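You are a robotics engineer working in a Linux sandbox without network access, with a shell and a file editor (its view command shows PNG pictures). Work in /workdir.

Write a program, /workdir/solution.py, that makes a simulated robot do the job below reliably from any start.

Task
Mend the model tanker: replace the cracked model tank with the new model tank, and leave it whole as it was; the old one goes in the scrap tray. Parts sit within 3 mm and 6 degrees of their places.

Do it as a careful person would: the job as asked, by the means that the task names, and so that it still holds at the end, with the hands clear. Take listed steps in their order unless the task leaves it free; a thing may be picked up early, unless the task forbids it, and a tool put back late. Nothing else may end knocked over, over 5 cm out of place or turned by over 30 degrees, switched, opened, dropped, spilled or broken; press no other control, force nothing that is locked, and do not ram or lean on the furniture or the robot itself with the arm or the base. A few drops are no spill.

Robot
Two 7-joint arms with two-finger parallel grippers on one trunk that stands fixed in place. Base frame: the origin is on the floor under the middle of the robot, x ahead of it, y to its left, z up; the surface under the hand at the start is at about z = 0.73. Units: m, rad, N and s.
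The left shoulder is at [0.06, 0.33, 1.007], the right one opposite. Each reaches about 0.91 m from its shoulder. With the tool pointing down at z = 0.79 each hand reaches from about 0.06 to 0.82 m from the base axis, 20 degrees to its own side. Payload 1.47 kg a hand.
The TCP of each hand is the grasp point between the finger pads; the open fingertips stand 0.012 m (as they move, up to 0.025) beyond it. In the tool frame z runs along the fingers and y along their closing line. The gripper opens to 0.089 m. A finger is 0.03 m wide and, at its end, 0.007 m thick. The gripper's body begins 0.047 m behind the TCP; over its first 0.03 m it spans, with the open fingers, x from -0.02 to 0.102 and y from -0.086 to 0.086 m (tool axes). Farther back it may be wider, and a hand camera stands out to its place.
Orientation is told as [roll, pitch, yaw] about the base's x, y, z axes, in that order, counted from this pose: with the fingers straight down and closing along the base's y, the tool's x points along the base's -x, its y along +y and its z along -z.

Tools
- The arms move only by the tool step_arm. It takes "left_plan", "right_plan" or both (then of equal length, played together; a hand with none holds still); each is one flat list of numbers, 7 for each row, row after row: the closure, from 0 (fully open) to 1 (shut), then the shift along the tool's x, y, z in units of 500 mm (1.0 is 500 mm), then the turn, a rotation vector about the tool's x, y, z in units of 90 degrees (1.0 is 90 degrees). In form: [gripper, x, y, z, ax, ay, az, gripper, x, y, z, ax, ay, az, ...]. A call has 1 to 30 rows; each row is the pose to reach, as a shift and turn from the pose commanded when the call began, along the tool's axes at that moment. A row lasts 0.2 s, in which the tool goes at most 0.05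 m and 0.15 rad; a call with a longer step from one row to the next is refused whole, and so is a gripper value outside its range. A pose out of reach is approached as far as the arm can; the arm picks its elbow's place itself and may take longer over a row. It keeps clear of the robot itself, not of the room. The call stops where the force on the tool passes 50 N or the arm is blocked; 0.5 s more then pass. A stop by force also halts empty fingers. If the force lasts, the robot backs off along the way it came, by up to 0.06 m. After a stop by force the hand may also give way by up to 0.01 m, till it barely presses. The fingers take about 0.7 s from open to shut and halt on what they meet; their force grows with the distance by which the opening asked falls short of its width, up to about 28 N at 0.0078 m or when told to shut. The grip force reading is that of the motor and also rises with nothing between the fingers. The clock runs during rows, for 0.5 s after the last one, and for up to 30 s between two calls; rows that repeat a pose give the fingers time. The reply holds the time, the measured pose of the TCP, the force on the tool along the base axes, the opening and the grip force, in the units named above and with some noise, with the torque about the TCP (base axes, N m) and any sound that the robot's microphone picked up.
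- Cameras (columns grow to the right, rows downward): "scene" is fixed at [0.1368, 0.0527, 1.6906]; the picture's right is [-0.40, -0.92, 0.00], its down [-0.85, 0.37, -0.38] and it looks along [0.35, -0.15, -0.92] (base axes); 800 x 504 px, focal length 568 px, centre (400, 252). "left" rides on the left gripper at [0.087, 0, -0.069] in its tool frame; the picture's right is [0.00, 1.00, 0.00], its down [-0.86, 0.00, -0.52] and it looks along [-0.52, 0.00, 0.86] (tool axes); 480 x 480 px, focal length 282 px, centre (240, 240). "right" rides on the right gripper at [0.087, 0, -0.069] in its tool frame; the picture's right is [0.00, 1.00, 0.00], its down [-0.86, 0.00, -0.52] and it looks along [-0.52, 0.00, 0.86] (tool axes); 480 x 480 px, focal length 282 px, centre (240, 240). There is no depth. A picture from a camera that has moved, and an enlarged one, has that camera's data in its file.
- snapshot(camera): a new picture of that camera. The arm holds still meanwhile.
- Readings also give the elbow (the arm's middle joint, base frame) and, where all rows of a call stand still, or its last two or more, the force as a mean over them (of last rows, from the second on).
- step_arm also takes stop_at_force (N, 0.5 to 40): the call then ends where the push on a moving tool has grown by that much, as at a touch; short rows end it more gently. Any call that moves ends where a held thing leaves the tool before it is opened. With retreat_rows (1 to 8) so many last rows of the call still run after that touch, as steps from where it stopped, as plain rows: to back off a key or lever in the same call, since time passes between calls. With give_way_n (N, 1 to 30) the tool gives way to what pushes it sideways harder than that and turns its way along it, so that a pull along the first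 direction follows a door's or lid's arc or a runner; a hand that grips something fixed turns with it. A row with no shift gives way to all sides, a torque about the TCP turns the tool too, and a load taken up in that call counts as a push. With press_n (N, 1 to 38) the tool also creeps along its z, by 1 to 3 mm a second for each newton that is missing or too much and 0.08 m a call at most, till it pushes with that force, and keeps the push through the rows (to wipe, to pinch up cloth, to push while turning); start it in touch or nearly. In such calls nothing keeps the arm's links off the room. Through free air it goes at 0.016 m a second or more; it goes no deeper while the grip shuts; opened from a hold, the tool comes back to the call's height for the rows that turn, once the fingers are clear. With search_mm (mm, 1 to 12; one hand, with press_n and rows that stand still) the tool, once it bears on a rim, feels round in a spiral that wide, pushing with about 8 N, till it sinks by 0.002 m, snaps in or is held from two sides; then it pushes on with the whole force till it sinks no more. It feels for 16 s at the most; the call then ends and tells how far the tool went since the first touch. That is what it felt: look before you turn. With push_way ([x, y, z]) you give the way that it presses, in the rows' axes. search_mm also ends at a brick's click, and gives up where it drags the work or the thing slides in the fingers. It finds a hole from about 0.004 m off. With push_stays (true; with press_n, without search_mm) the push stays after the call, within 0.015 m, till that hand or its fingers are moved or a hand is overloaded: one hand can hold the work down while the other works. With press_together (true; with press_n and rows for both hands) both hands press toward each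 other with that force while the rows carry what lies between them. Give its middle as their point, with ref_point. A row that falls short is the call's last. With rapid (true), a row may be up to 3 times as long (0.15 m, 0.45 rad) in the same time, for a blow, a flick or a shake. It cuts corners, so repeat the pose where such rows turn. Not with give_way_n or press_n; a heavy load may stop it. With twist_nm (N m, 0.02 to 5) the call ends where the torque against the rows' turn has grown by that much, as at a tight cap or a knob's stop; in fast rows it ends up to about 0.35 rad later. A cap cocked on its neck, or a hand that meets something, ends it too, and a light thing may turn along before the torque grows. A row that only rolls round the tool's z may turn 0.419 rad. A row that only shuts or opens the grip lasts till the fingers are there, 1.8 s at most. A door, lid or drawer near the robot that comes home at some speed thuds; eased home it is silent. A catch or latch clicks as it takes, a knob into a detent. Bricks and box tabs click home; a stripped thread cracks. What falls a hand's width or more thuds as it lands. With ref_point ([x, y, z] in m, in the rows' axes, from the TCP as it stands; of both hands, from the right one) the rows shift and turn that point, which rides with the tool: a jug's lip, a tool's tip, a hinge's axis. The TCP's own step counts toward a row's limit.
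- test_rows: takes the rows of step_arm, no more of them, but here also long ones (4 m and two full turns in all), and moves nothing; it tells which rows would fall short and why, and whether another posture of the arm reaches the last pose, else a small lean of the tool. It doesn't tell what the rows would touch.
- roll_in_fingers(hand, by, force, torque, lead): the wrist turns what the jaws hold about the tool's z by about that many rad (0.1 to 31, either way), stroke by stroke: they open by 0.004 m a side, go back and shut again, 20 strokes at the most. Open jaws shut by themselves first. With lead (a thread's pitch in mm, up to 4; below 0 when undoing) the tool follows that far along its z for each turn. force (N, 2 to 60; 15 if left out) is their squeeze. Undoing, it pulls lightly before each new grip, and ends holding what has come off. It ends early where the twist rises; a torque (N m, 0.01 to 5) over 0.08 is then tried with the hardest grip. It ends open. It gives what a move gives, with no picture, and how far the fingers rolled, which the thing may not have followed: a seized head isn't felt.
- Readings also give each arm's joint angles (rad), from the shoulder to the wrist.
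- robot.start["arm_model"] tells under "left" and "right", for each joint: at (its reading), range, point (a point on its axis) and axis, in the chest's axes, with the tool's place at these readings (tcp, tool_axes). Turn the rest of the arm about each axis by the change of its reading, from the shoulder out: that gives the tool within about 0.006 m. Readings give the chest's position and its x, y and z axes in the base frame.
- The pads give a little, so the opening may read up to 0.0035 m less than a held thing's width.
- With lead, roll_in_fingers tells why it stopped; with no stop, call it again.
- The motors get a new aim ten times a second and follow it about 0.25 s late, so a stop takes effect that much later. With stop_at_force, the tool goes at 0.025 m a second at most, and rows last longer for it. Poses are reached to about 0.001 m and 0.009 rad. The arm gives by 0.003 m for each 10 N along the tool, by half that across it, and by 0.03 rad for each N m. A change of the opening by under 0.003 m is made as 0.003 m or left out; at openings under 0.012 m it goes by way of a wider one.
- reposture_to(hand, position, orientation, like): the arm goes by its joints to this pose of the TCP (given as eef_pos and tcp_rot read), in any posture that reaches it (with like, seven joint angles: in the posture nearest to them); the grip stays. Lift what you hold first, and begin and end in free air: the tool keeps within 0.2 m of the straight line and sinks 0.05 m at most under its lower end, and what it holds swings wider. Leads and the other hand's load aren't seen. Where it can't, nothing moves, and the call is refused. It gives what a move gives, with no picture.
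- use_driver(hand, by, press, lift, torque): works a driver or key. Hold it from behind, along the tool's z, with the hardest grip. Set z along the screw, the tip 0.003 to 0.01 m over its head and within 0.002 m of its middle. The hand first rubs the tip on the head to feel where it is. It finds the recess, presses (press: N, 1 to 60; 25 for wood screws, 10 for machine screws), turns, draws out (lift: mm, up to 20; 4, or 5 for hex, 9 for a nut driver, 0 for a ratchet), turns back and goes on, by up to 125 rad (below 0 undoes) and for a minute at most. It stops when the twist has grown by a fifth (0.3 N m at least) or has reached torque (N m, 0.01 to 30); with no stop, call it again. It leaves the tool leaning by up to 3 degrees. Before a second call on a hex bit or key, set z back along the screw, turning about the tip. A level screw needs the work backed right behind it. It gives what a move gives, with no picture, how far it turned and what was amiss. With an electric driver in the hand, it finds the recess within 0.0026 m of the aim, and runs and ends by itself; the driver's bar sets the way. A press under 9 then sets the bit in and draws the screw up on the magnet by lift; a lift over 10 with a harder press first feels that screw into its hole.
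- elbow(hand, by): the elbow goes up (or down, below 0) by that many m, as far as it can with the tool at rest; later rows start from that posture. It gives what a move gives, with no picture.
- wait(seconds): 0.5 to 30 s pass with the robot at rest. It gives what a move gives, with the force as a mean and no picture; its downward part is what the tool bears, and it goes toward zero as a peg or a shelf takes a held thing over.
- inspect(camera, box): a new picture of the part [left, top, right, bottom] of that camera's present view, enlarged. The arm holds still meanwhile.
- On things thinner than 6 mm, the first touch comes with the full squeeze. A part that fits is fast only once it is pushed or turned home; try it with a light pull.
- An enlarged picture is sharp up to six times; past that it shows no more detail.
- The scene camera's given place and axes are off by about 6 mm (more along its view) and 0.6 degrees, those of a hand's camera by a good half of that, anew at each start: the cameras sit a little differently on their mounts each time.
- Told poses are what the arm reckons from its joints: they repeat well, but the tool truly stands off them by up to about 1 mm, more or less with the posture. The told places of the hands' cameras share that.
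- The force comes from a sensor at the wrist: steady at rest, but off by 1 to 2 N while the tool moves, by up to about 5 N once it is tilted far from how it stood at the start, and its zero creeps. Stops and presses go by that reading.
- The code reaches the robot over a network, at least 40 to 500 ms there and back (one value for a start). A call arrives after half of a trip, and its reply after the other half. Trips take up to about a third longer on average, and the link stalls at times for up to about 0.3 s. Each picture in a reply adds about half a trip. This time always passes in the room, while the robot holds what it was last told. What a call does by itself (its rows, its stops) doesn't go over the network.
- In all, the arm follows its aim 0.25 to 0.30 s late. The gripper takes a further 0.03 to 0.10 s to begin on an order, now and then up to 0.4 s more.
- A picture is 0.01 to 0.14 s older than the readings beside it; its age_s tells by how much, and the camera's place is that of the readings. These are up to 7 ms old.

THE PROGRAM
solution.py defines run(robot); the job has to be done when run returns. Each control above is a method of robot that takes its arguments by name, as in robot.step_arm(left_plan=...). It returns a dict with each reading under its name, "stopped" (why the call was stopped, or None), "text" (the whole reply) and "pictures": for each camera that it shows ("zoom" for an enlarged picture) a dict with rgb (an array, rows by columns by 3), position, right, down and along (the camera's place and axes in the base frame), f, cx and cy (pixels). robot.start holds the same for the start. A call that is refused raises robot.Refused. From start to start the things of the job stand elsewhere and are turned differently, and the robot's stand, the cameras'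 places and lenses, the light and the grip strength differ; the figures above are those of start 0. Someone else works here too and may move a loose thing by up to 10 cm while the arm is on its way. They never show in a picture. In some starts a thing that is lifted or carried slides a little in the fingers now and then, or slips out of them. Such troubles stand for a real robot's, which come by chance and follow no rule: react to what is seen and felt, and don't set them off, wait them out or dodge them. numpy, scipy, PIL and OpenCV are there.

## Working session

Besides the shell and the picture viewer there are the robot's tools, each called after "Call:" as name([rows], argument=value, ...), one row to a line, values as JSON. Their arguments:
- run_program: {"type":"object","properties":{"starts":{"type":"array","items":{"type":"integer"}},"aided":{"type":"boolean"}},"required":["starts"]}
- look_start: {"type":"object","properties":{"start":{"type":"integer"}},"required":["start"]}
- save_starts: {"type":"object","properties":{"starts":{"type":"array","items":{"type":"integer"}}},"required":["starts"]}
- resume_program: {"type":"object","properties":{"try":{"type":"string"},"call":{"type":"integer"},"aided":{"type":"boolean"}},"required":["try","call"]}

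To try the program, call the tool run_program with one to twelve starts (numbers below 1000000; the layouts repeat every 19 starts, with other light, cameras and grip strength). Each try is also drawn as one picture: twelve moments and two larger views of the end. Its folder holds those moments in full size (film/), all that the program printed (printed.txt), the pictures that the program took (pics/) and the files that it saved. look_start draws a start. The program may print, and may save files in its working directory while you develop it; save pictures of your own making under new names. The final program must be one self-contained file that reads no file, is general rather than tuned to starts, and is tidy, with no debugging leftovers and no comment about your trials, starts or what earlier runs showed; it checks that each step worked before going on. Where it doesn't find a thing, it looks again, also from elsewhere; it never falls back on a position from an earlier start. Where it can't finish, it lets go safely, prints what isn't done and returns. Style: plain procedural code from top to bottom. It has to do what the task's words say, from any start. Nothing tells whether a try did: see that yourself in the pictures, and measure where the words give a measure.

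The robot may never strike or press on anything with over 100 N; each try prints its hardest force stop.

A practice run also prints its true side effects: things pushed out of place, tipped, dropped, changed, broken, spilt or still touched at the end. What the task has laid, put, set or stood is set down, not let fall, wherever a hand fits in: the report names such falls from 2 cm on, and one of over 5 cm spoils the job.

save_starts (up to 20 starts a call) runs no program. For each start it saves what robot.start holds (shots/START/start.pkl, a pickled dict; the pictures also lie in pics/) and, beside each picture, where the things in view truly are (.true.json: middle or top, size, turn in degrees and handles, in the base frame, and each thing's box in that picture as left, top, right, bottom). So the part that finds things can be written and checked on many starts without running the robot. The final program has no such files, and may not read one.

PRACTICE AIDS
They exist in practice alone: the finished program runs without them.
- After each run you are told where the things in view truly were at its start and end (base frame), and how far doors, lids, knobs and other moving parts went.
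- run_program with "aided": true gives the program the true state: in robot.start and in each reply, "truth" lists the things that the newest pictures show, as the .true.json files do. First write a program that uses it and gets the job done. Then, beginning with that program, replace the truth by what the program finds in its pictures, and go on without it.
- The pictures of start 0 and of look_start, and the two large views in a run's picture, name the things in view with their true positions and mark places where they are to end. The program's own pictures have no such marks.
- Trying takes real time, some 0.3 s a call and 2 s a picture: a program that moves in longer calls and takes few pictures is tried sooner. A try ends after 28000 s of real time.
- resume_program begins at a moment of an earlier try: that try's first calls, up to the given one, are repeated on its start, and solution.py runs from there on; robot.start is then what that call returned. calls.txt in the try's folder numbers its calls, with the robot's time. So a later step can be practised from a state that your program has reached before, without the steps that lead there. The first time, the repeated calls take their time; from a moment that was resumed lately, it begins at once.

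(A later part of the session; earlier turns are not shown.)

```bash
cd /workdir; cat dev/vis0.py; cat dev/ba.py; cat dev/fing.py
```

```text
"""parametric models + bundle adjustment (development only)"""
import numpy as np, cv2, pickle, itertools
from scipy.spatial.transform import Rotation as Rot
from scipy.ndimage import gaussian_filter1d
from PIL import Image
G = np.array([d for d in itertools.product(range(-2, 3), repeat=3) if max(map(abs, d)) == 2], float)
BALL = G / np.linalg.norm(G, axis=1)[:, None]
def pose(t=(0, 0, 0), rv=(0, 0, 0)):
    T = np.eye(4); T[:3, :3] = Rot.from_rotvec(rv).as_matrix(); T[:3, 3] = t; return T
def ap(T, P): return P @ T[:3, :3].T + T[:3, 3]
def rnd(P, r):
    P = np.array(P, float)
    return (P[:, None] + BALL * r).reshape(-1, 3) if r else P
def box(x0, x1, y0, y1, z0, z1, r=0):
    return rnd(list(itertools.product((x0 + r, x1 - r), (y0 + r, y1 - r), (z0 + r, z1 - r))), r)
def cyl(axis, c, rad, a0, a1, n=24):
    t = np.arange(n) * 2 * np.pi / n
    P = np.array([[c[0] + rad * np.cos(k), c[1] + rad * np.sin(k), a] for a in (a0, a1) for k in t])
    return P if axis == 'z' else P[:, [0, 2, 1]]
def mir(P): return P * [1, -1, 1]
D = dict(bx0=-148, bx1=112, by=50, bz=12, br=1.0, dx0=-66, dx1=90, dy=36, dz0=40, dz1=50, px=50.4, py=15.4, sx=36, sxh=7.4, sy=29.2, syh=2.2,
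  cx0=-126, cx1=-69, cy=34, cz0=44, cz1=99, cxs=-117, czs=72, cr=2.0, lx0=-109, lx1=-99, ly=22, lz=103, lr=1.5, kx0=66, kx1=89, ky=34, kz=84, kr=1.5,
  stx0=-124, stx1=-72, stz0=62, stz1=67.5, shx0=69.5, shx1=86, shz0=54, shz1=80,
  s_x=7, s_y=31, s_z0=50, s_z1=53, s_r=0.6, s_yi=27.5, s_tz=3, s_tx=0.8, s_ty=0.6, s_ly=16.5, s_lh=1.2, s_lz=60, s_lx=7, s_lr=0.6,
  l_x=66, l_y=14, l_yi=11, l_z=10, l_r=0.5, l_p=10, l_rr=1.4, l_rz=5,
  t_x=60, t_y=27, t_z0=5, t_z1=50, t_n=3.0, t_r=1.5, t_cr=8, t_cz=53, t_kx=50, t_ky=15, t_sx=55, t_sz0=24, t_sz1=29,
  r_x=85, r_y=50, r_z=24, r_r=8, r_d=4, r_t=1.0, r_i=3)
D.update({'bx0': -148, 'bx1': 112, 'by': 50, 'bz': 13.0, 'br': 1.2, 'dx0': -66, 'dx1': 90, 'dy': 36, 'dz0': 41.0, 'dz1': 51.0, 'px': 50.5, 'py': 15.5, 'sx': 36, 'sxh': 7.4, 'sy': 29.4, 'syh': 2.2, 'cx0': -128, 'cx1': -70, 'cy': 35, 'cz0': 44.0, 'cz1': 97.4, 'cxs': -119.6, 'czs': 70.8, 'cr': 3.0, 'lx0': -110, 'lx1': -101, 'ly': 22, 'lz': 103, 'lr': 2, 'kx0': 66, 'kx1': 90, 'ky': 35, 'kz': 85.3, 'kr': 2.5, 'stx0': -125, 'stx1': -73, 'stz0': 61, 'stz1': 66.5, 'shx0': 70, 'shx1': 86, 'shz0': 54.0, 'shz1': 81.5, 's_x': 7, 's_y': 31.2, 's_z0': 50, 's_z1': 53, 's_r': 0.7, 's_yi': 27.6, 's_tz': 3.0, 's_tx': 0.5, 's_ty': 0.5, 's_ly': 16.15, 's_lh': 1.23, 's_lz': 59.5, 's_lx': 7, 's_lr': 0.7, 'l_x': 66, 'l_yi': 11.1, 'l_rr': 1.2, 't_z0': 6, 't_z1': 49.2, 't_n': 3.66, 't_r': 2.5, 't_cz': 51.3, 't_dz': 53, 't_kx': 50, 't_ky': 15, 't_sx': 56, 't_sz0': 25.3, 't_sz1': 31, 'f0': 0, 'f1': 0, 'k0': 0, 'k1': 0})
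def chassis(d):
    S = [(box(d['bx0'], d['bx1'], -d['by'], d['by'], 0, d['bz'], d['br']), 'wood', 1), (box(d['dx0'], d['dx1'], -d['dy'], d['dy'], d['dz0'], d['dz1']), 'grey', 1)]
    z = d['dz1']
    S.append((box(-d['px'], d['px'], -d['py'], d['py'], z + .02, z + .03), 'hole', 2))
    for a in (-1, 1):
        for b in (-1, 1):
            S.append((box(a * d['sx'] - d['sxh'], a * d['sx'] + d['sxh'], b * d['sy'] - d['syh'], b * d['sy'] + d['syh'], z + .02, z + .03), 'dark', 2))
    r = d['cr']
    prof = [(d['cx0'] + r, d['cz0'] + r), (d['cx0'] + r, d['czs']), (d['cxs'] + r, d['cz1'] - r), (d['cx1'] - r, d['cz1'] - r), (d['cx1'] - r, d['cz0'] + r)]
    S.append((rnd([(x, s * (d['cy'] - r), z) for x, z in prof for s in (-1, 1)], r), 'red', 1))
    S.append((box(d['lx0'], d['lx1'], -d['ly'], d['ly'], d['cz1'] - 1.5, d['lz'], d['lr']), 'blue', 1))
    S.append((box(d['kx0'], d['kx1'], -d['ky'], d['ky'], d['dz1'] - 0.1, d['kz'], d['kr']), 'red', 1))
    for P in (box(d['stx0'], d['stx1'], d['cy'] + .1, d['cy'] + .2, d['stz0'], d['stz1']), box(d['shx0'], d['shx1'], d['ky'] + .1, d['ky'] + .2, d['shz0'], d['shz1'])):
        S += [(P, 'grey', 1), (mir(P), 'grey', 1)]
    S.append((box(-131, 74, -36.5, 36.5, 14, 40), 'dark', 0))
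    return S
def strap(d):
    x, y, yi = d['s_x'], d['s_y'], d['s_yi']
    leg = np.vstack([box(-x, x, yi, y, d['s_tz'], d['s_z0']), box(-x + d['s_tx'], x - d['s_tx'], yi + d['s_ty'], y - d['s_ty'], 0, 0.01)])
    lug = box(-d['s_lx'], d['s_lx'], d['s_ly'] - d['s_lh'], d['s_ly'] + d['s_lh'], d['s_z1'] - 1, d['s_lz'], d['s_lr'])
    return [(box(-x, x, -y, y, d['s_z0'], d['s_z1'], d['s_r']), 'grey', 1), (leg, 'grey', 1), (mir(leg), 'grey', 1), (lug, 'grey', 1), (mir(lug), 'grey', 1)]
def ladder(d):
    rail = box(-d['l_x'], d['l_x'], d['l_yi'], d['l_y'], 0, d['l_z'], d['l_r'])
    return [(rail, 'yellow', 1), (mir(rail), 'yellow', 1)] + [(cyl('y', (k * d['l_p'], d['l_rz']), d['l_rr'], -d['l_yi'] - 1, d['l_yi'] + 1, 12), 'yellow', 1) for k in range(-6, 7)]
def tank(d):
    t = np.arange(48) * 2 * np.pi / 48; e = 2 / d['t_n']
    c, s = np.sign(np.cos(t)) * abs(np.cos(t)) ** e, np.sign(np.sin(t)) * abs(np.sin(t)) ** e
    zc, h, r = (d['t_z0'] + d['t_z1']) / 2, (d['t_z1'] - d['t_z0']) / 2, d['t_r']
    P = [np.c_[np.full(48, sg * (d['t_x'] - r + r * np.sin(a))), c * (d['t_y'] - r + r * np.cos(a)), zc + s * (h - r + r * np.cos(a))] for sg in (-1, 1) for a in (0, np.pi / 4, np.pi / 2)]
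    st = box(-d['t_sx'], d['t_sx'], d['t_y'] + .05, d['t_y'] + .1, d['t_sz0'], d['t_sz1'])
    return [(np.vstack(P), 'red', 1), (np.vstack([cyl('z', (0, 0), d['t_cr'], d['t_z1'] - .3, d['t_cz']), cyl('z', (0, 0), d['t_cr'] * .6, d['t_cz'], d['t_cz'] * .36 + .64 * d['t_dz']), [[0, 0, d['t_dz']]]]), 'grey', 1), (box(-d['t_kx'], d['t_kx'], -d['t_ky'], d['t_ky'], 0, 7), 'dark', 1), (st, 'grey', 1), (mir(st), 'grey', 1)]
def tray(d):
    def ring(x, y, r, z):
        return [(a * (x - r + r * np.cos(t)), b * (y - r + r * np.sin(t)), z) for a in (-1, 1) for b in (-1, 1) for t in np.linspace(0, np.pi / 2, 5)]
    return [(np.array(ring(d['r_x'], d['r_y'], d['r_r'], d['r_z'] - d['r_t'])), 'grey', 2)]
def campose(p):
    T = np.eye(4); R = np.c_[p['right'], p['down'], p['along']]; u, _, v = np.linalg.svd(R); T[:3, :3] = u @ v; T[:3, 3] = np.array(p['position']) * 1000; return T
def proj(p, P):
    q = P[:, :2] / P[:, 2:]
    return q * (1 + p.get('df', 0) / 200 + p.get('k', 0) / 100 * (q * q).sum(1, keepdims=True)) * p['f'] + [p['cx'] - .5, p['cy'] - .5]
def hit(P, o, dirs):
    off = (P @ BALL.T).max(0)
    num = off - BALL @ o; den = dirs @ BALL.T
    t = num / np.where(abs(den) < 1e-12, 1e-12, den)
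    t0 = np.where(den < 0, t, -1e9).max(1); t1 = np.where(den >= 0, t, 1e9).min(1)
    return np.where((t0 <= t1) & (t1 > 0), t0, np.inf)
def samples(p, bodies, spacing=6):
    """bodies: list of (solids, T_cam_body). returns per sample: body, solid, i, j, t, uv, n"""
    out = []
    H, W = p['rgb'].shape[:2]
    for b, (S, T) in enumerate(bodies):
        for k, (P, col, use) in enumerate(S):
            if not use: continue
            Q = ap(T, P)
            if Q[:, 2].min() < 10: continue
            uv = proj(p, Q)
            idx = cv2.convexHull(uv.astype('f4'), returnPoints=False)[:, 0]
            a, c = uv[idx], uv[np.roll(idx, -1)]
            ln = np.linalg.norm(c - a, axis=1); cum = np.r_[0, np.cumsum(ln)]
            s = np.arange(spacing / 2, cum[-1], spacing); e = np.searchsorted(cum, s) - 1
            t = (s - cum[e]) / ln[e]; i, j = idx[e], np.roll(idx, -1)[e]
            t = t / Q[j, 2] / (t / Q[j, 2] + (1 - t) / Q[i, 2])
            X = Q[i] * (1 - t[:, None]) + Q[j] * t[:, None]; x = proj(p, X)
            dv = (c - a)[e] / ln[e, None]; n = np.c_[dv[:, 1], -dv[:, 0]]
            n *= np.sign(((x - a.mean(0)) * n).sum(1))[:, None]
            ok = (x > 6).all(1) & (x < [W - 7, H - 7]).all(1)
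            if not ok.any(): continue
            i, j, t, X, x, n = i[ok], j[ok], t[ok], X[ok], x[ok], n[ok]
            ok = np.ones(len(x), bool)
            Xo = X + np.c_[n, np.zeros(len(n))] * X[:, 2:] / p['f'] * 2
            Xi = X - np.c_[n, np.zeros(len(n))] * X[:, 2:] / p['f'] * 2
            for b2, (S2, T2) in enumerate(bodies):
                Ti = np.linalg.inv(T2)
                for k2, (P2, col2, use2) in enumerate(S2):
                    if (b2, k2) == (b, k): continue
                    th = hit(P2, Ti[:3, 3], Xo @ Ti[:3, :3].T); ti = hit(P2, Ti[:3, 3], Xi @ Ti[:3, :3].T)
                    m = 1 - (3.0 if use == 2 else 1.5) / X[:, 2]
                    ok &= (th > m) & (ti > m)
                    if col2 == col: ok &= ~np.isfinite(th) | (th > 1 + 12 / X[:, 2])
            if ok.any(): out.append(dict(b=b, k=k, i=i[ok], j=j[ok], t=t[ok], x=x[ok], n=n[ok]))
    return out
def edges(p, x, n, reach):
    s = np.arange(-reach - 4, reach + 5.0); im = p['rgb'].astype('f4'); tg = np.c_[-n[:, 1], n[:, 0]]
    pr = 0
    for k in (-2, -1, 0, 1, 2):
        g = (x + tg * k)[:, None] + n[:, None] * s[None, :, None]
        pr = pr + cv2.remap(im, g[..., 0].astype('f4'), g[..., 1].astype('f4'), cv2.INTER_LINEAR, borderMode=cv2.BORDER_REPLICATE) / 5
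    g = np.linalg.norm(gaussian_filter1d(pr, 1.0, axis=1, order=1), axis=2)
    a, b, c = g[:, 3:-5], g[:, 4:-4], g[:, 5:-3]
    pk = (b > a) & (b >= c); sub = np.clip(0.5 * (a - c) / (a - 2 * b + c - 1e-9), -.5, .5)
    return s[4:-4] + sub, np.where(pk & (b > 2.5), b / (b + 12), 0)
def fingers(opening, f=None):
    w = opening * 500; e = np.interp(opening, [0, 0.028, 0.062, 0.089], [25, 24.5, 20.5, 12])
    A = np.vstack([box(-16, 16, w - .5, w + 8, e - 30, e + .5), box(-16, 16, w - .5, w + 22, e - 70, e - 45)])
    B = np.vstack([box(-12, 12, w + 2, w + 22, e - 60, e - 35), box(-12, 12, 20, 90, -60, -50)])
    return [(A, 'dark', 0), (mir(A), 'dark', 0), (B, 'dark', 0), (mir(B), 'dark', 0), (box(-20, 20, -60, 60, -80, -47), 'white', 0)]
CAMT = np.eye(4); CAMT[:3, :3] = np.c_[[0, 1, 0], [-0.857, 0, -0.5154], [-0.5154, 0, 0.857]]; CAMT[:3, 3] = [87, 0, -69]
import sys, glob; sys.path.insert(0, '/workdir/dev')
from vis0 import *
from scipy.optimize import least_squares
np.set_printoptions(precision=2, suppress=True, linewidth=200)
def LD(f): return pickle.load(open('/workdir/runs/' + f + '.pkl', 'rb'))
views = []
for f in sorted(glob.glob('/workdir/runs/005_start13/v*.pkl')):
    p = pickle.load(open(f, 'rb')); k = int(f[-8:-6]); p['name'] = f[-9:-4]; p['cam'] = 0 if k < 15 else 1; p['view'] = k; views.append(p)
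for j in range(4):
    p = LD(f'004_start13/emptytop_{j}'); p['name'] = f'top{j}'; p['cam'] = 0; p['view'] = 22; views.append(p)
objs = [(chassis, [541.06, -32.21, -90.43], 0), (strap, [418.71, -29.23, -90.57], 0), (strap, [419.39, 89.81, -90.64], 0), (ladder, [410.03, -178.75, -90.89], 0), (tank, [509.22, -302.74, -90.64], 4), (tank, [519.89, 199.43, 60.53], 0), (tray, [509.53, -303.08, -92.26], 0)]
fixed = {'t_z0'} & set()
keys = [k for k in D if k not in ('dz0', 'cz0', 'r_d', 'r_i', 'r_z')]
NO, NV = len(objs), 23
x = np.zeros(len(keys) + NO * 3 + 12 + NV * 6)
sig = np.r_[[0.1 if k[-1] == 'r' or k == 't_n' else 2 if k in ('f0','f1','k0','k1') else 0.5 for k in keys], [3, 3, 2] * NO, [4, 4, 8, .35, .35, .35] * 2, [.35, .35, .35, .07, .07, .07] * NV]
try: x = np.load('/workdir/dev/ba.npy')
except Exception: x[-NV * 6 - 12:-NV * 6] = [3.34,1.62,-3.25,0.36,-0.33,-0.32,-2.06,1.65,8.55,-0.49,0.03,0.25]
def unpack(x):
    d = dict(D)
    for k, v in zip(keys, x): d[k] = D[k] + v
    o = x[len(keys):len(keys) + NO * 3].reshape(-1, 3); c = x[len(keys) + NO * 3:][:12].reshape(2, 6); v = x[-NV * 6:].reshape(-1, 6)
    Ts = [pose([q[0] + e[0], q[1] + e[1], 739 + z], [0, 0, np.radians(q[2] + e[2])]) for (f, q, z), e in zip(objs, o)]
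    return d, Ts, c, v
def p6(v): return pose(v[:3], np.radians(v[3:]))
def camT(p, c, v): return campose(p) @ np.linalg.inv(CAMT) @ p6(v[p['view']]) @ CAMT @ p6(c[p['cam']])
def draw(names, out, cols=3):
    d, Ts, c, v = unpack(x); Ms = [f(d) for f, _, _ in objs]; ims = []
    for p in views:
        if p['name'] not in names: continue
        Ci = np.linalg.inv(camT(p, c, v)); im = p['rgb'].copy()
        for s in samples(p, [(M, Ci @ T) for M, T in zip(Ms, Ts)] + [(fingers(p['opening']), np.linalg.inv(CAMT))], 4):
            for q in s['x']: im[int(round(q[1])), int(round(q[0]))] = (0, 255, 255)
        ims.append(im)
    while len(ims) % cols: ims.append(ims[0] * 0)
    Image.fromarray(np.vstack([np.hstack(ims[i:i + cols]) for i in range(0, len(ims), cols)])).save(out)
if __name__ == '__main__':
  for stage, (mm, freedims) in enumerate(eval(sys.argv[1])):
    d, Ts, c, v = unpack(x); Ms = [f(d) for f, _, _ in objs]
    rows = []; Hh = np.diag(1 / sig ** 2); 
    dM = []
    for ki in range(len(keys)):
        x2 = x.copy(); x2[ki] += 0.01; d2 = unpack(x2)[0]
        cache = {f: f(d2) for f in set(o[0] for o in objs)}
        dM.append({(b, k): (cache[objs[b][0]][k][0] - Ms[b][k][0]) / 0.01 for b in range(NO) for k in range(len(Ms[b])) if abs(cache[objs[b][0]][k][0] - Ms[b][k][0]).max() > 1e-9})
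    J = []; Cn = []; St = []; Sc = []; Tag = []
    for p in views:
        Ci = np.linalg.inv(camT(p, c, v)); p['df'] = d['f%d' % p['cam']]; p['k'] = d['k%d' % p['cam']]
        for s in samples(p, [(M, Ci @ T) for M, T in zip(Ms, Ts)] + [(fingers(p['opening']), np.linalg.inv(CAMT))], 8):
            b, k = s['b'], s['k']; t = s['t'][:, None]; lerp = lambda P: P[s['i']] * (1 - t) + P[s['j']] * t
            P = lerp(Ms[b][k][0]); f0 = proj(p, ap(Ci @ Ts[b], P)); Jr = np.zeros((len(P), len(x)), 'f4')
            for ki in range(len(keys)):
                if (b, k) in dM[ki] and freedims: Jr[:, ki] = ((proj(p, ap(Ci @ Ts[b], P + 0.01 * lerp(dM[ki][b, k]))) - f0) * s['n']).sum(1) / 0.01
            for kk, nm in (('df', 'f'), ('k', 'k')):
                if freedims == 2: Jr[:, keys.index(nm + str(p['cam']))] = ((proj({**p, kk: p[kk] + .01}, ap(Ci @ Ts[b], P)) - f0) * s['n']).sum(1) / .01
            for m in range(3):
                e = np.zeros(3); e[m] = .01; T2 = pose([e[0], e[1], 0]) @ Ts[b] @ pose(rv=[0, 0, np.radians(e[2])])
                Jr[:, len(keys) + b * 3 + m] = ((proj(p, ap(Ci @ T2, P)) - f0) * s['n']).sum(1) / .01
            for m in range(6):
                c2 = c.copy(); c2[p['cam'], m] += .01; Jr[:, len(keys) + NO * 3 + p['cam'] * 6 + m] = ((proj(p, ap(np.linalg.inv(camT(p, c2, v)) @ Ts[b], P)) - f0) * s['n']).sum(1) / .01
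                v2 = v.copy(); v2[p['view'], m] += .01; Jr[:, len(x) - NV * 6 + p['view'] * 6 + m] = ((proj(p, ap(np.linalg.inv(camT(p, c, v2)) @ Ts[b], P)) - f0) * s['n']).sum(1) / .01
            ppm = p['f'] / ap(Ci @ Ts[b], P)[:, 2]
            pos, st = edges(p, s['x'], s['n'], 24)
            J.append(Jr / ppm[:, None].astype('f4')); Cn.append(pos / ppm[:, None]); St.append(st); Sc.append(ppm); Tag += [(b, k)] * len(P)
    J, Cn, St, Sc = np.vstack(J), np.vstack(Cn), np.vstack(St), np.concatenate(Sc); dx = np.zeros(len(x))
    for sg in np.geomspace(mm, mm / 2, 6):
        s_ = np.maximum(sg, 0.7 / Sc)
        r = Cn - (J @ dx)[:, None]; w = St * np.exp(-.5 * (r / s_[:, None]) ** 2); k = w.argmax(1); ar = np.arange(len(k))
        w = w[ar, k] / (s_ * 2) ** 2; y = Cn[ar, k]
        dx = np.linalg.solve(Hh + (J.T * w.astype('f4')) @ J, J.T @ (w * y) - Hh @ x)
    x = x + dx; res = y - J @ dx
    print(stage, len(y), 'median |res| mm', np.median(abs(res)), 'px', np.median(abs(res * Sc)))
  np.save('/workdir/dev/ba.npy', x)
  d, Ts, c, v = unpack(x)
  print({k: round(float(d[k]), 2) for k in d}); print(c); print([np.r_[T[:2, 3], np.degrees(np.arctan2(T[1, 0], T[0, 0]))] for T in Ts]); print('view rms', v.std(0))
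  draw(sys.argv[2].split(','), '/workdir/v/a.png')
import sys, glob; sys.path.insert(0, '/workdir/dev')
from vis0 import *
np.set_printoptions(precision=2, suppress=True, linewidth=200)
F = dict(px=14, pr=3, pz0=-1, pz1=-36, py0=0, py1=2, bx=15, br=2, bz0=0, bz1=-36, by1=7, sx=10, sz0=-16, sy=11)
def plate(x, r, z0, z1, y0, y1):
    t = np.linspace(0, np.pi / 2, 4)
    return np.array([(a * (x - r + r * np.cos(k)), y, zc + b * r * np.sin(k)) for a in (-1, 1) for b, zc in ((1, z0 - r), (-1, z1 + r)) for k in t for y in (y0, y1)])
def model(f, op):
    w = op * 500; e = np.sqrt(55 ** 2 - (w - 9) ** 2) - 30; o = np.array([0, w, e])
    S = [(plate(f['px'], f['pr'], f['pz0'], f['pz1'], f['py0'], f['py1']) + o, 'dark', 1), (plate(f['bx'], f['br'], f['bz0'], f['bz1'], f['py1'], f['by1']) + o, 'dark', 1), (box(-f['sx'], f['sx'], f['by1'], f['sy'], -45, f['sz0']) + o, 'dark', 1),
         (np.vstack([box(-19, 19, 2, 19, -60, -42) + o, box(-19, 19, 10, 70, -80, -70)]), 'dark', 0), (np.vstack([box(-10, 10, 8, 19, -60, -42) + o, box(-10, 10, 25, 45, -60, -42) + o * [1, 1, 1] + [0, 10, -15]]), 'dark', 0)]
    return S + [(mir(P), c, u) for P, c, u in S] + [(box(-20, 20, -60, 60, -80, -47), 'white', 0)]
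def p6(v): return pose(v[:3], np.radians(v[3:]))
views = []
for f in glob.glob('/workdir/runs/004_start13/fing*.pkl') + glob.glob('/workdir/runs/004_start13/above*.pkl') + glob.glob('/workdir/runs/004_start13/empty_*.pkl'):
    p = pickle.load(open(f, 'rb')); p['name'] = f.split('/')[-1][:-4]; p['c'] = [3.47, 1.59, -3.23, 0.36, -0.35, -0.32]; views.append(p)
for f in ('v15_1', 'v16_1', 'v19_0'):
    p = pickle.load(open(f'/workdir/runs/005_start13/{f}.pkl', 'rb')); p['name'] = f; p['c'] = [-1.74, 1.85, 8.71, -0.43, -0.05, 0.26]; views.append(p)
def tool2cam(p):
    T = np.eye(4); T[:3, :3] = p['tcp'][1]; T[:3, 3] = p['tcp'][0] * 1000
    return np.linalg.inv(CAMT @ p6(p['c']))
for p in views[:3] + views[-3:]:
    T = np.eye(4); T[:3, :3] = p['tcp'][1]; T[:3, 3] = p['tcp'][0] * 1000
    E = np.linalg.inv(CAMT) @ np.linalg.inv(T) @ campose(p); print('told mount - nominal', E[:3, 3], np.degrees(Rot.from_matrix(E[:3, :3]).as_rotvec()))
keys = list(F); F0 = dict(F)
for mm in (1.5, 1, .7, .5, .3, .3, .2):
    J, Cn, St = [], [], []
    for p in views:
        T = tool2cam(p); M = model(F, p['opening']); M2 = [model({**F, k: F[k] + .01}, p['opening']) for k in keys]
        for s in samples(p, [(M, T)], 4):
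            t = s['t'][:, None]; lerp = lambda P: P[s['i']] * (1 - t) + P[s['j']] * t
            X = ap(T, lerp(M[s['k']][0])); f0 = proj(p, X); ppm = p['f'] / X[:, 2:]
            J.append(np.array([((proj(p, ap(T, lerp(m[s['k']][0]))) - f0) * s['n']).sum(1) / .01 for m in M2]).T / ppm)
            pos, st = edges(p, s['x'], s['n'], 20); Cn.append(pos / ppm); St.append(st ** 2)
    J, Cn, St = map(np.vstack, (J, Cn, St)); dx = np.zeros(len(keys)); x = np.array([F[k] - F0[k] for k in keys])
    for it in range(5):
        r = Cn - (J @ dx)[:, None]; w = St * np.exp(-.5 * (r / mm) ** 2); k = w.argmax(1); ar = np.arange(len(k)); w = w[ar, k] / mm ** 2 / 4; y = Cn[ar, k]
        dx = np.linalg.solve(np.eye(len(keys)) + (J.T * w) @ J, J.T @ (w * y) - x)
    for k, v in zip(keys, dx): F[k] += v
    print(mm, len(y), np.median(abs(y - J @ dx)))
print({k: round(float(v), 2) for k, v in F.items()})
ims = []
for p in views:
    if p['name'] in ('fing0_1', 'fing30_2', 'fing68_3', 'v15_1', 'fing0_0', 'above_0'):
        im = p['rgb'].copy(); T = tool2cam(p); M = model(F, p['opening'])
        for P, c, u in M:
            if not u: cv2.polylines(im, [cv2.convexHull(proj(p, ap(T, P)).astype('i4'))], True, (255, 0, 0))
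        for s in samples(p, [(M, T)], 3):
            for q in s['x']: im[int(round(q[1])), int(round(q[0]))] = (0, 255, 255)
        ims.append(im)
Image.fromarray(np.vstack([np.hstack(ims[:3]), np.hstack(ims[3:])])).save('/workdir/v/a.png')
```

```bash
cd /workdir; cat dev/montp.py dev/mont.py dev/geo.py; ls runs/004_start13 runs/005_start13 | head -150 | tr '\n' ' '; cat shots/0/pics/000_scene.true.json | head -c 3500
```

```text
import sys, pickle, numpy as np
from PIL import Image, ImageDraw
out, cols, d = sys.argv[1], int(sys.argv[2]), sys.argv[3]
ims = []
for f in sys.argv[4:]:
    im = Image.fromarray(pickle.load(open(f'{d}/{f}.pkl', 'rb'))['rgb']); ImageDraw.Draw(im).text((3, 3), f, fill=(0, 255, 255)); ims.append(im)
w = max(i.width for i in ims); h = max(i.height for i in ims)
rows = (len(ims) + cols - 1) // cols
M = Image.new('RGB', (w * cols, h * rows))
for k, i in enumerate(ims): M.paste(i, ((k % cols) * w, (k // cols) * h))
M.save(out); print(M.size)
import sys
from PIL import Image
out, cols = sys.argv[1], int(sys.argv[2])
ims = [Image.open(f).convert('RGB') for f in sys.argv[3:]]
w = max(i.width for i in ims); h = max(i.height for i in ims)
rows = (len(ims) + cols - 1) // cols
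M = Image.new('RGB', (w * cols, h * rows))
for k, i in enumerate(ims): M.paste(i, ((k % cols) * w, (k // cols) * h))
M.save(out); print(M.size)
import numpy as np, pickle, json
def load(i): return pickle.load(open(f'/workdir/shots/{i}/start.pkl','rb'))
def back(p,u,v,z):
    d=np.array(p['along'])+np.array(p['right'])*(u-p['cx'])/p['f']+np.array(p['down'])*(v-p['cy'])/p['f']
    o=np.array(p['position']); return o+d*(z-o[2])/d[2]
def ortho(p,z,x0=0.1,x1=1.2,y0=-0.9,y1=0.7,res=0.004):
    import cv2
    xs=np.arange(x1,x0,-res); ys=np.arange(y1,y0,-res)
    X,Y=np.meshgrid(xs,ys,indexing='ij')
    P=np.stack([X,Y,np.full_like(X,z)],-1)-np.array(p['position'])
    w=P@np.array(p['along']); u=P@np.array(p['right'])/w*p['f']+p['cx']; v=P@np.array(p['down'])/w*p['f']+p['cy']
    return cv2.remap(p['rgb'],(u-.5).astype('f4'),(v-.5).astype('f4'),cv2.INTER_LINEAR)
runs/004_start13: above_0.pkl above_1.pkl calls.txt empty_0.pkl empty_1.pkl emptytop_0.pkl emptytop_1.pkl emptytop_2.pkl emptytop_3.pkl film film.png fing0_0.pkl fing0_1.pkl fing0_2.pkl fing0_3.pkl fing100_0.pkl fing100_1.pkl fing100_2.pkl fing100_3.pkl fing30_0.pkl fing30_1.pkl fing30_2.pkl fing30_3.pkl fing68_0.pkl fing68_1.pkl fing68_2.pkl fing68_3.pkl ladopen_0.pkl ladopen_1.pkl ladshut_0.pkl ladshut_1.pkl ladup_0.pkl ladup_1.pkl pics printed.txt s0above_0.pkl s0above_1.pkl s0shut_0.pkl s0shut_1.pkl s0up_0.pkl s0up_1.pkl s1above_0.pkl s1above_1.pkl s1shut_0.pkl s1shut_1.pkl s1up_0.pkl s1up_1.pkl solution.py tabove_0.pkl tabove_1.pkl tray_0.pkl tray_1.pkl tshut_0.pkl tshut_1.pkl tup_0.pkl tup_1.pkl  runs/005_start13: calls.txt film film.png pics printed.txt solution.py v00_0.pkl v00_1.pkl v00_2.pkl v01_0.pkl v01_1.pkl v01_2.pkl v02_0.pkl v02_1.pkl v02_2.pkl v03_0.pkl v03_1.pkl v03_2.pkl v04_0.pkl v04_1.pkl v04_2.pkl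 v04_3.pkl v05_0.pkl v05_1.pkl v05_2.pkl v06_0.pkl v06_1.pkl v06_2.pkl v06_3.pkl v07_0.pkl v07_1.pkl v08_0.pkl v08_1.pkl v09_0.pkl v09_1.pkl v10_0.pkl v10_1.pkl v11_0.pkl v11_1.pkl v12_0.pkl v12_1.pkl v13_0.pkl v14_0.pkl v14_1.pkl v15_0.pkl v15_1.pkl v16_0.pkl v16_1.pkl v17_0.pkl v18_0.pkl v19_0.pkl v20_0.pkl v21_0.pkl v21_1.pkl {"time_s": 0.0, "things": [{"name": "model tanker chassis", "centre": [0.42, 0.02, 0.79], "size": [0.26, 0.1, 0.103], "yaw": -87.0, "tilt": 0, "foot_top_z": [0.739, 0.842], "box": [262, 252, 423, 371]}, {"name": "new model tank", "centre": [0.499, 0.227, 0.765], "size": [0.12, 0.054, 0.053], "yaw": -35.0, "tilt": 0, "foot_top_z": [0.739, 0.792], "box": [181, 279, 237, 353]}, {"name": "tanker ladder", "centre": [0.421, 0.002, 0.842], "size": [0.132, 0.028, 0.01], "yaw": -87.0, "tilt": 0, "foot_top_z": [0.837, 0.847], "box": [306, 264, 390, 316]}, {"name": "model tank strap", "centre": [0.419, 0.038, 0.814], "size": [0.014, 0.062, 0.06], "yaw": -87.0, "tilt": 0, "foot_top_z": [0.784, 0.844], "box": [316, 282, 343, 327]}, {"name": "model tank strap", "centre": [0.423, -0.034, 0.814], "size": [0.014, 0.062, 0.06], "yaw": -87.0, "tilt": 0, "foot_top_z": [0.784, 0.844], "box": [357, 263, 382, 308]}, {"name": "cracked model tank", "centre": [0.421, 0.002, 0.81], "size": [0.12, 0.054, 0.053], "yaw": -87.0, "tilt": 0, "foot_top_z": [0.784, 0.837], "box": [309, 264, 390, 327]}, {"name": "scrap tin", "top": [0.486, -0.278, 0.743], "size": [0.164, 0.094], "yaw": -91.0}, {"name": "scrap tray", "centre": [0.486, -0.278, 0.751], "size": [0.17, 0.1, 0.024], "yaw": -91.0, "tilt": 0, "foot_top_z": [0.739, 0.763], "box": [429, 178, 534, 257]}, {"name": "tanker project board", "centre": [0.501, -0.019, 0.739], "size": [0.76, 0.32, 0.018], "yaw": -91.0, "tilt": 0, "foot_top_z":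 [0.73, 0.748], "box": [129, 145, 575, 435]}]}
```

View /workdir/start0/pics/000_scene.png

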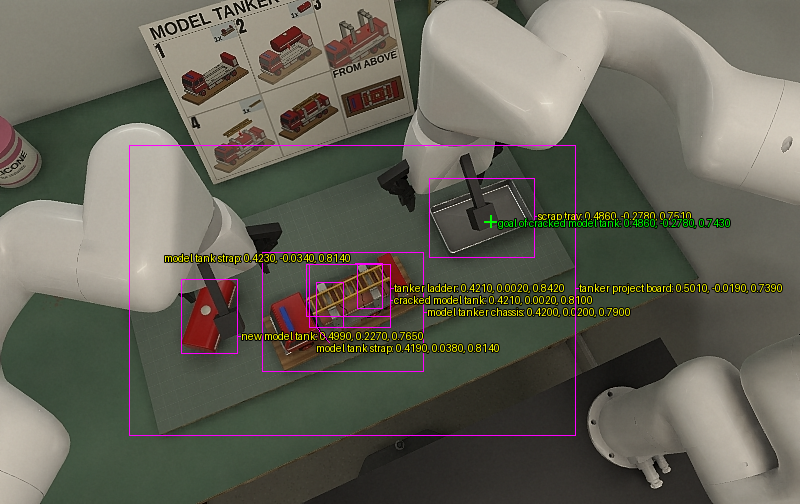

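```bash
cd /workdir; python dev/montp.py v/a.png 4 runs/004_start13 above_0 ladup_0 s0above_0 s0up_0 tabove_0 tup_0 tray_0 empty_0; python dev/montp.py v/b.png 4 runs/005_start13 v00_0 v02_0 v04_0 v07_0 v10_0 v13_0 v15_0 v19_0; sed -n '/^def run/,$p' runs/005_start13/solution.py
```

```text
(1920, 960)
(1920, 960)
def run(robot):
    print(robot.start.keys())
    h = 'right'
    S['rep'] = robot.wait(seconds=0.5)
    for a in ('left', 'right'):
        p, R = meas(S['rep'], a); S[a] = dict(p=p, R=R, g=0.0)
    ch = np.array([0.542, -0.015, 0.79]); st = np.array([0.419, -0.03, 0.769]); ld = np.array([0.41, -0.179, 0.744]); tr = np.array([0.51, -0.303, 0.755])
    k = 0
    def view(tg, pitch, yaw, dist, shots):
        nonlocal k
        R = rpy(0, pitch, yaw)
        p = pose_looking(tg, dist, R)
        p0 = S[h]['p']
        move(robot, h, [p0[0], p0[1], max(p0[2], 0.93)])
        move(robot, h, [p[0], p[1], max(p[2], 0.93)], R)
        move(robot, h, p, R, hold=2)
        for j, (t, s) in enumerate(shots):
            shot(robot, h, f'v{k:02d}_{j}', t, s)
        k += 1
    A = [(ch, 0.3), (ch + [0, 0.07, 0.01], 0.14), (ch + [0, -0.06, 0], 0.14)]
    view(ch, 0.54, -1.58, 0.28, A)
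    view(ch, 0.0, -1.58, 0.28, A)
    view(ch, -0.35, -1.58, 0.28, A)
    view(ch, 1.0, -1.58, 0.28, A)
    view(ch, 0.0, -0.7, 0.28, A + [(st, 0.1)])
    view(ch, -0.45, -0.2, 0.28, A)
    view(ch, 0.0, -2.4, 0.28, A + [(st, 0.1)])
    view(st, 0.54, -1.58, 0.25, [(st, 0.1), (ld, 0.16)])
    view(st, 0.0, -1.58, 0.25, [(st, 0.1), (ld, 0.16)])
    view(st, -0.5, -1.58, 0.25, [(st, 0.1), (ld, 0.16)])
    view(st, -0.4, -2.6, 0.3, [(st, 0.1), (ld, 0.16)])
    view(ld, 0.54, -1.58, 0.22, [(ld, 0.16), (tr, 0.22)])
    view(tr, 0.54, -1.58, 0.25, [(tr, 0.22), (ld, 0.16)])
    view(tr, -0.3, -1.58, 0.25, [(tr, 0.22)])
    view(tr, -0.3, -0.6, 0.25, [(tr, 0.22), (ld, 0.16)])
    move(robot, h, [0.42, -0.25, 1.0], rpy(0, 0, -1.58))
    h = 'left'
    nt = np.array([0.52, 0.2, 0.765]); rs = np.array([0.665, 0.21, 0.745])
    view(nt, 0.54, 1.06, 0.22, [(nt, 0.15), (rs, 0.12)])
    view(nt, 0.0, 1.06, 0.22, [(nt, 0.15), (rs, 0.12)])
    view(nt, -0.65, 1.06, 0.25, [(nt, 0.1)])
    view(nt, -0.5, 2.63, 0.33, [(nt, 0.15)])
    view(nt, 0.0, 4.2, 0.25, [(nt, 0.15)])
    view(nt, 0.0, 2.0, 0.25, [(nt, 0.15)])
    view(nt, -0.6, 0.2, 0.25, [(nt, 0.15), (rs, 0.12)])
```

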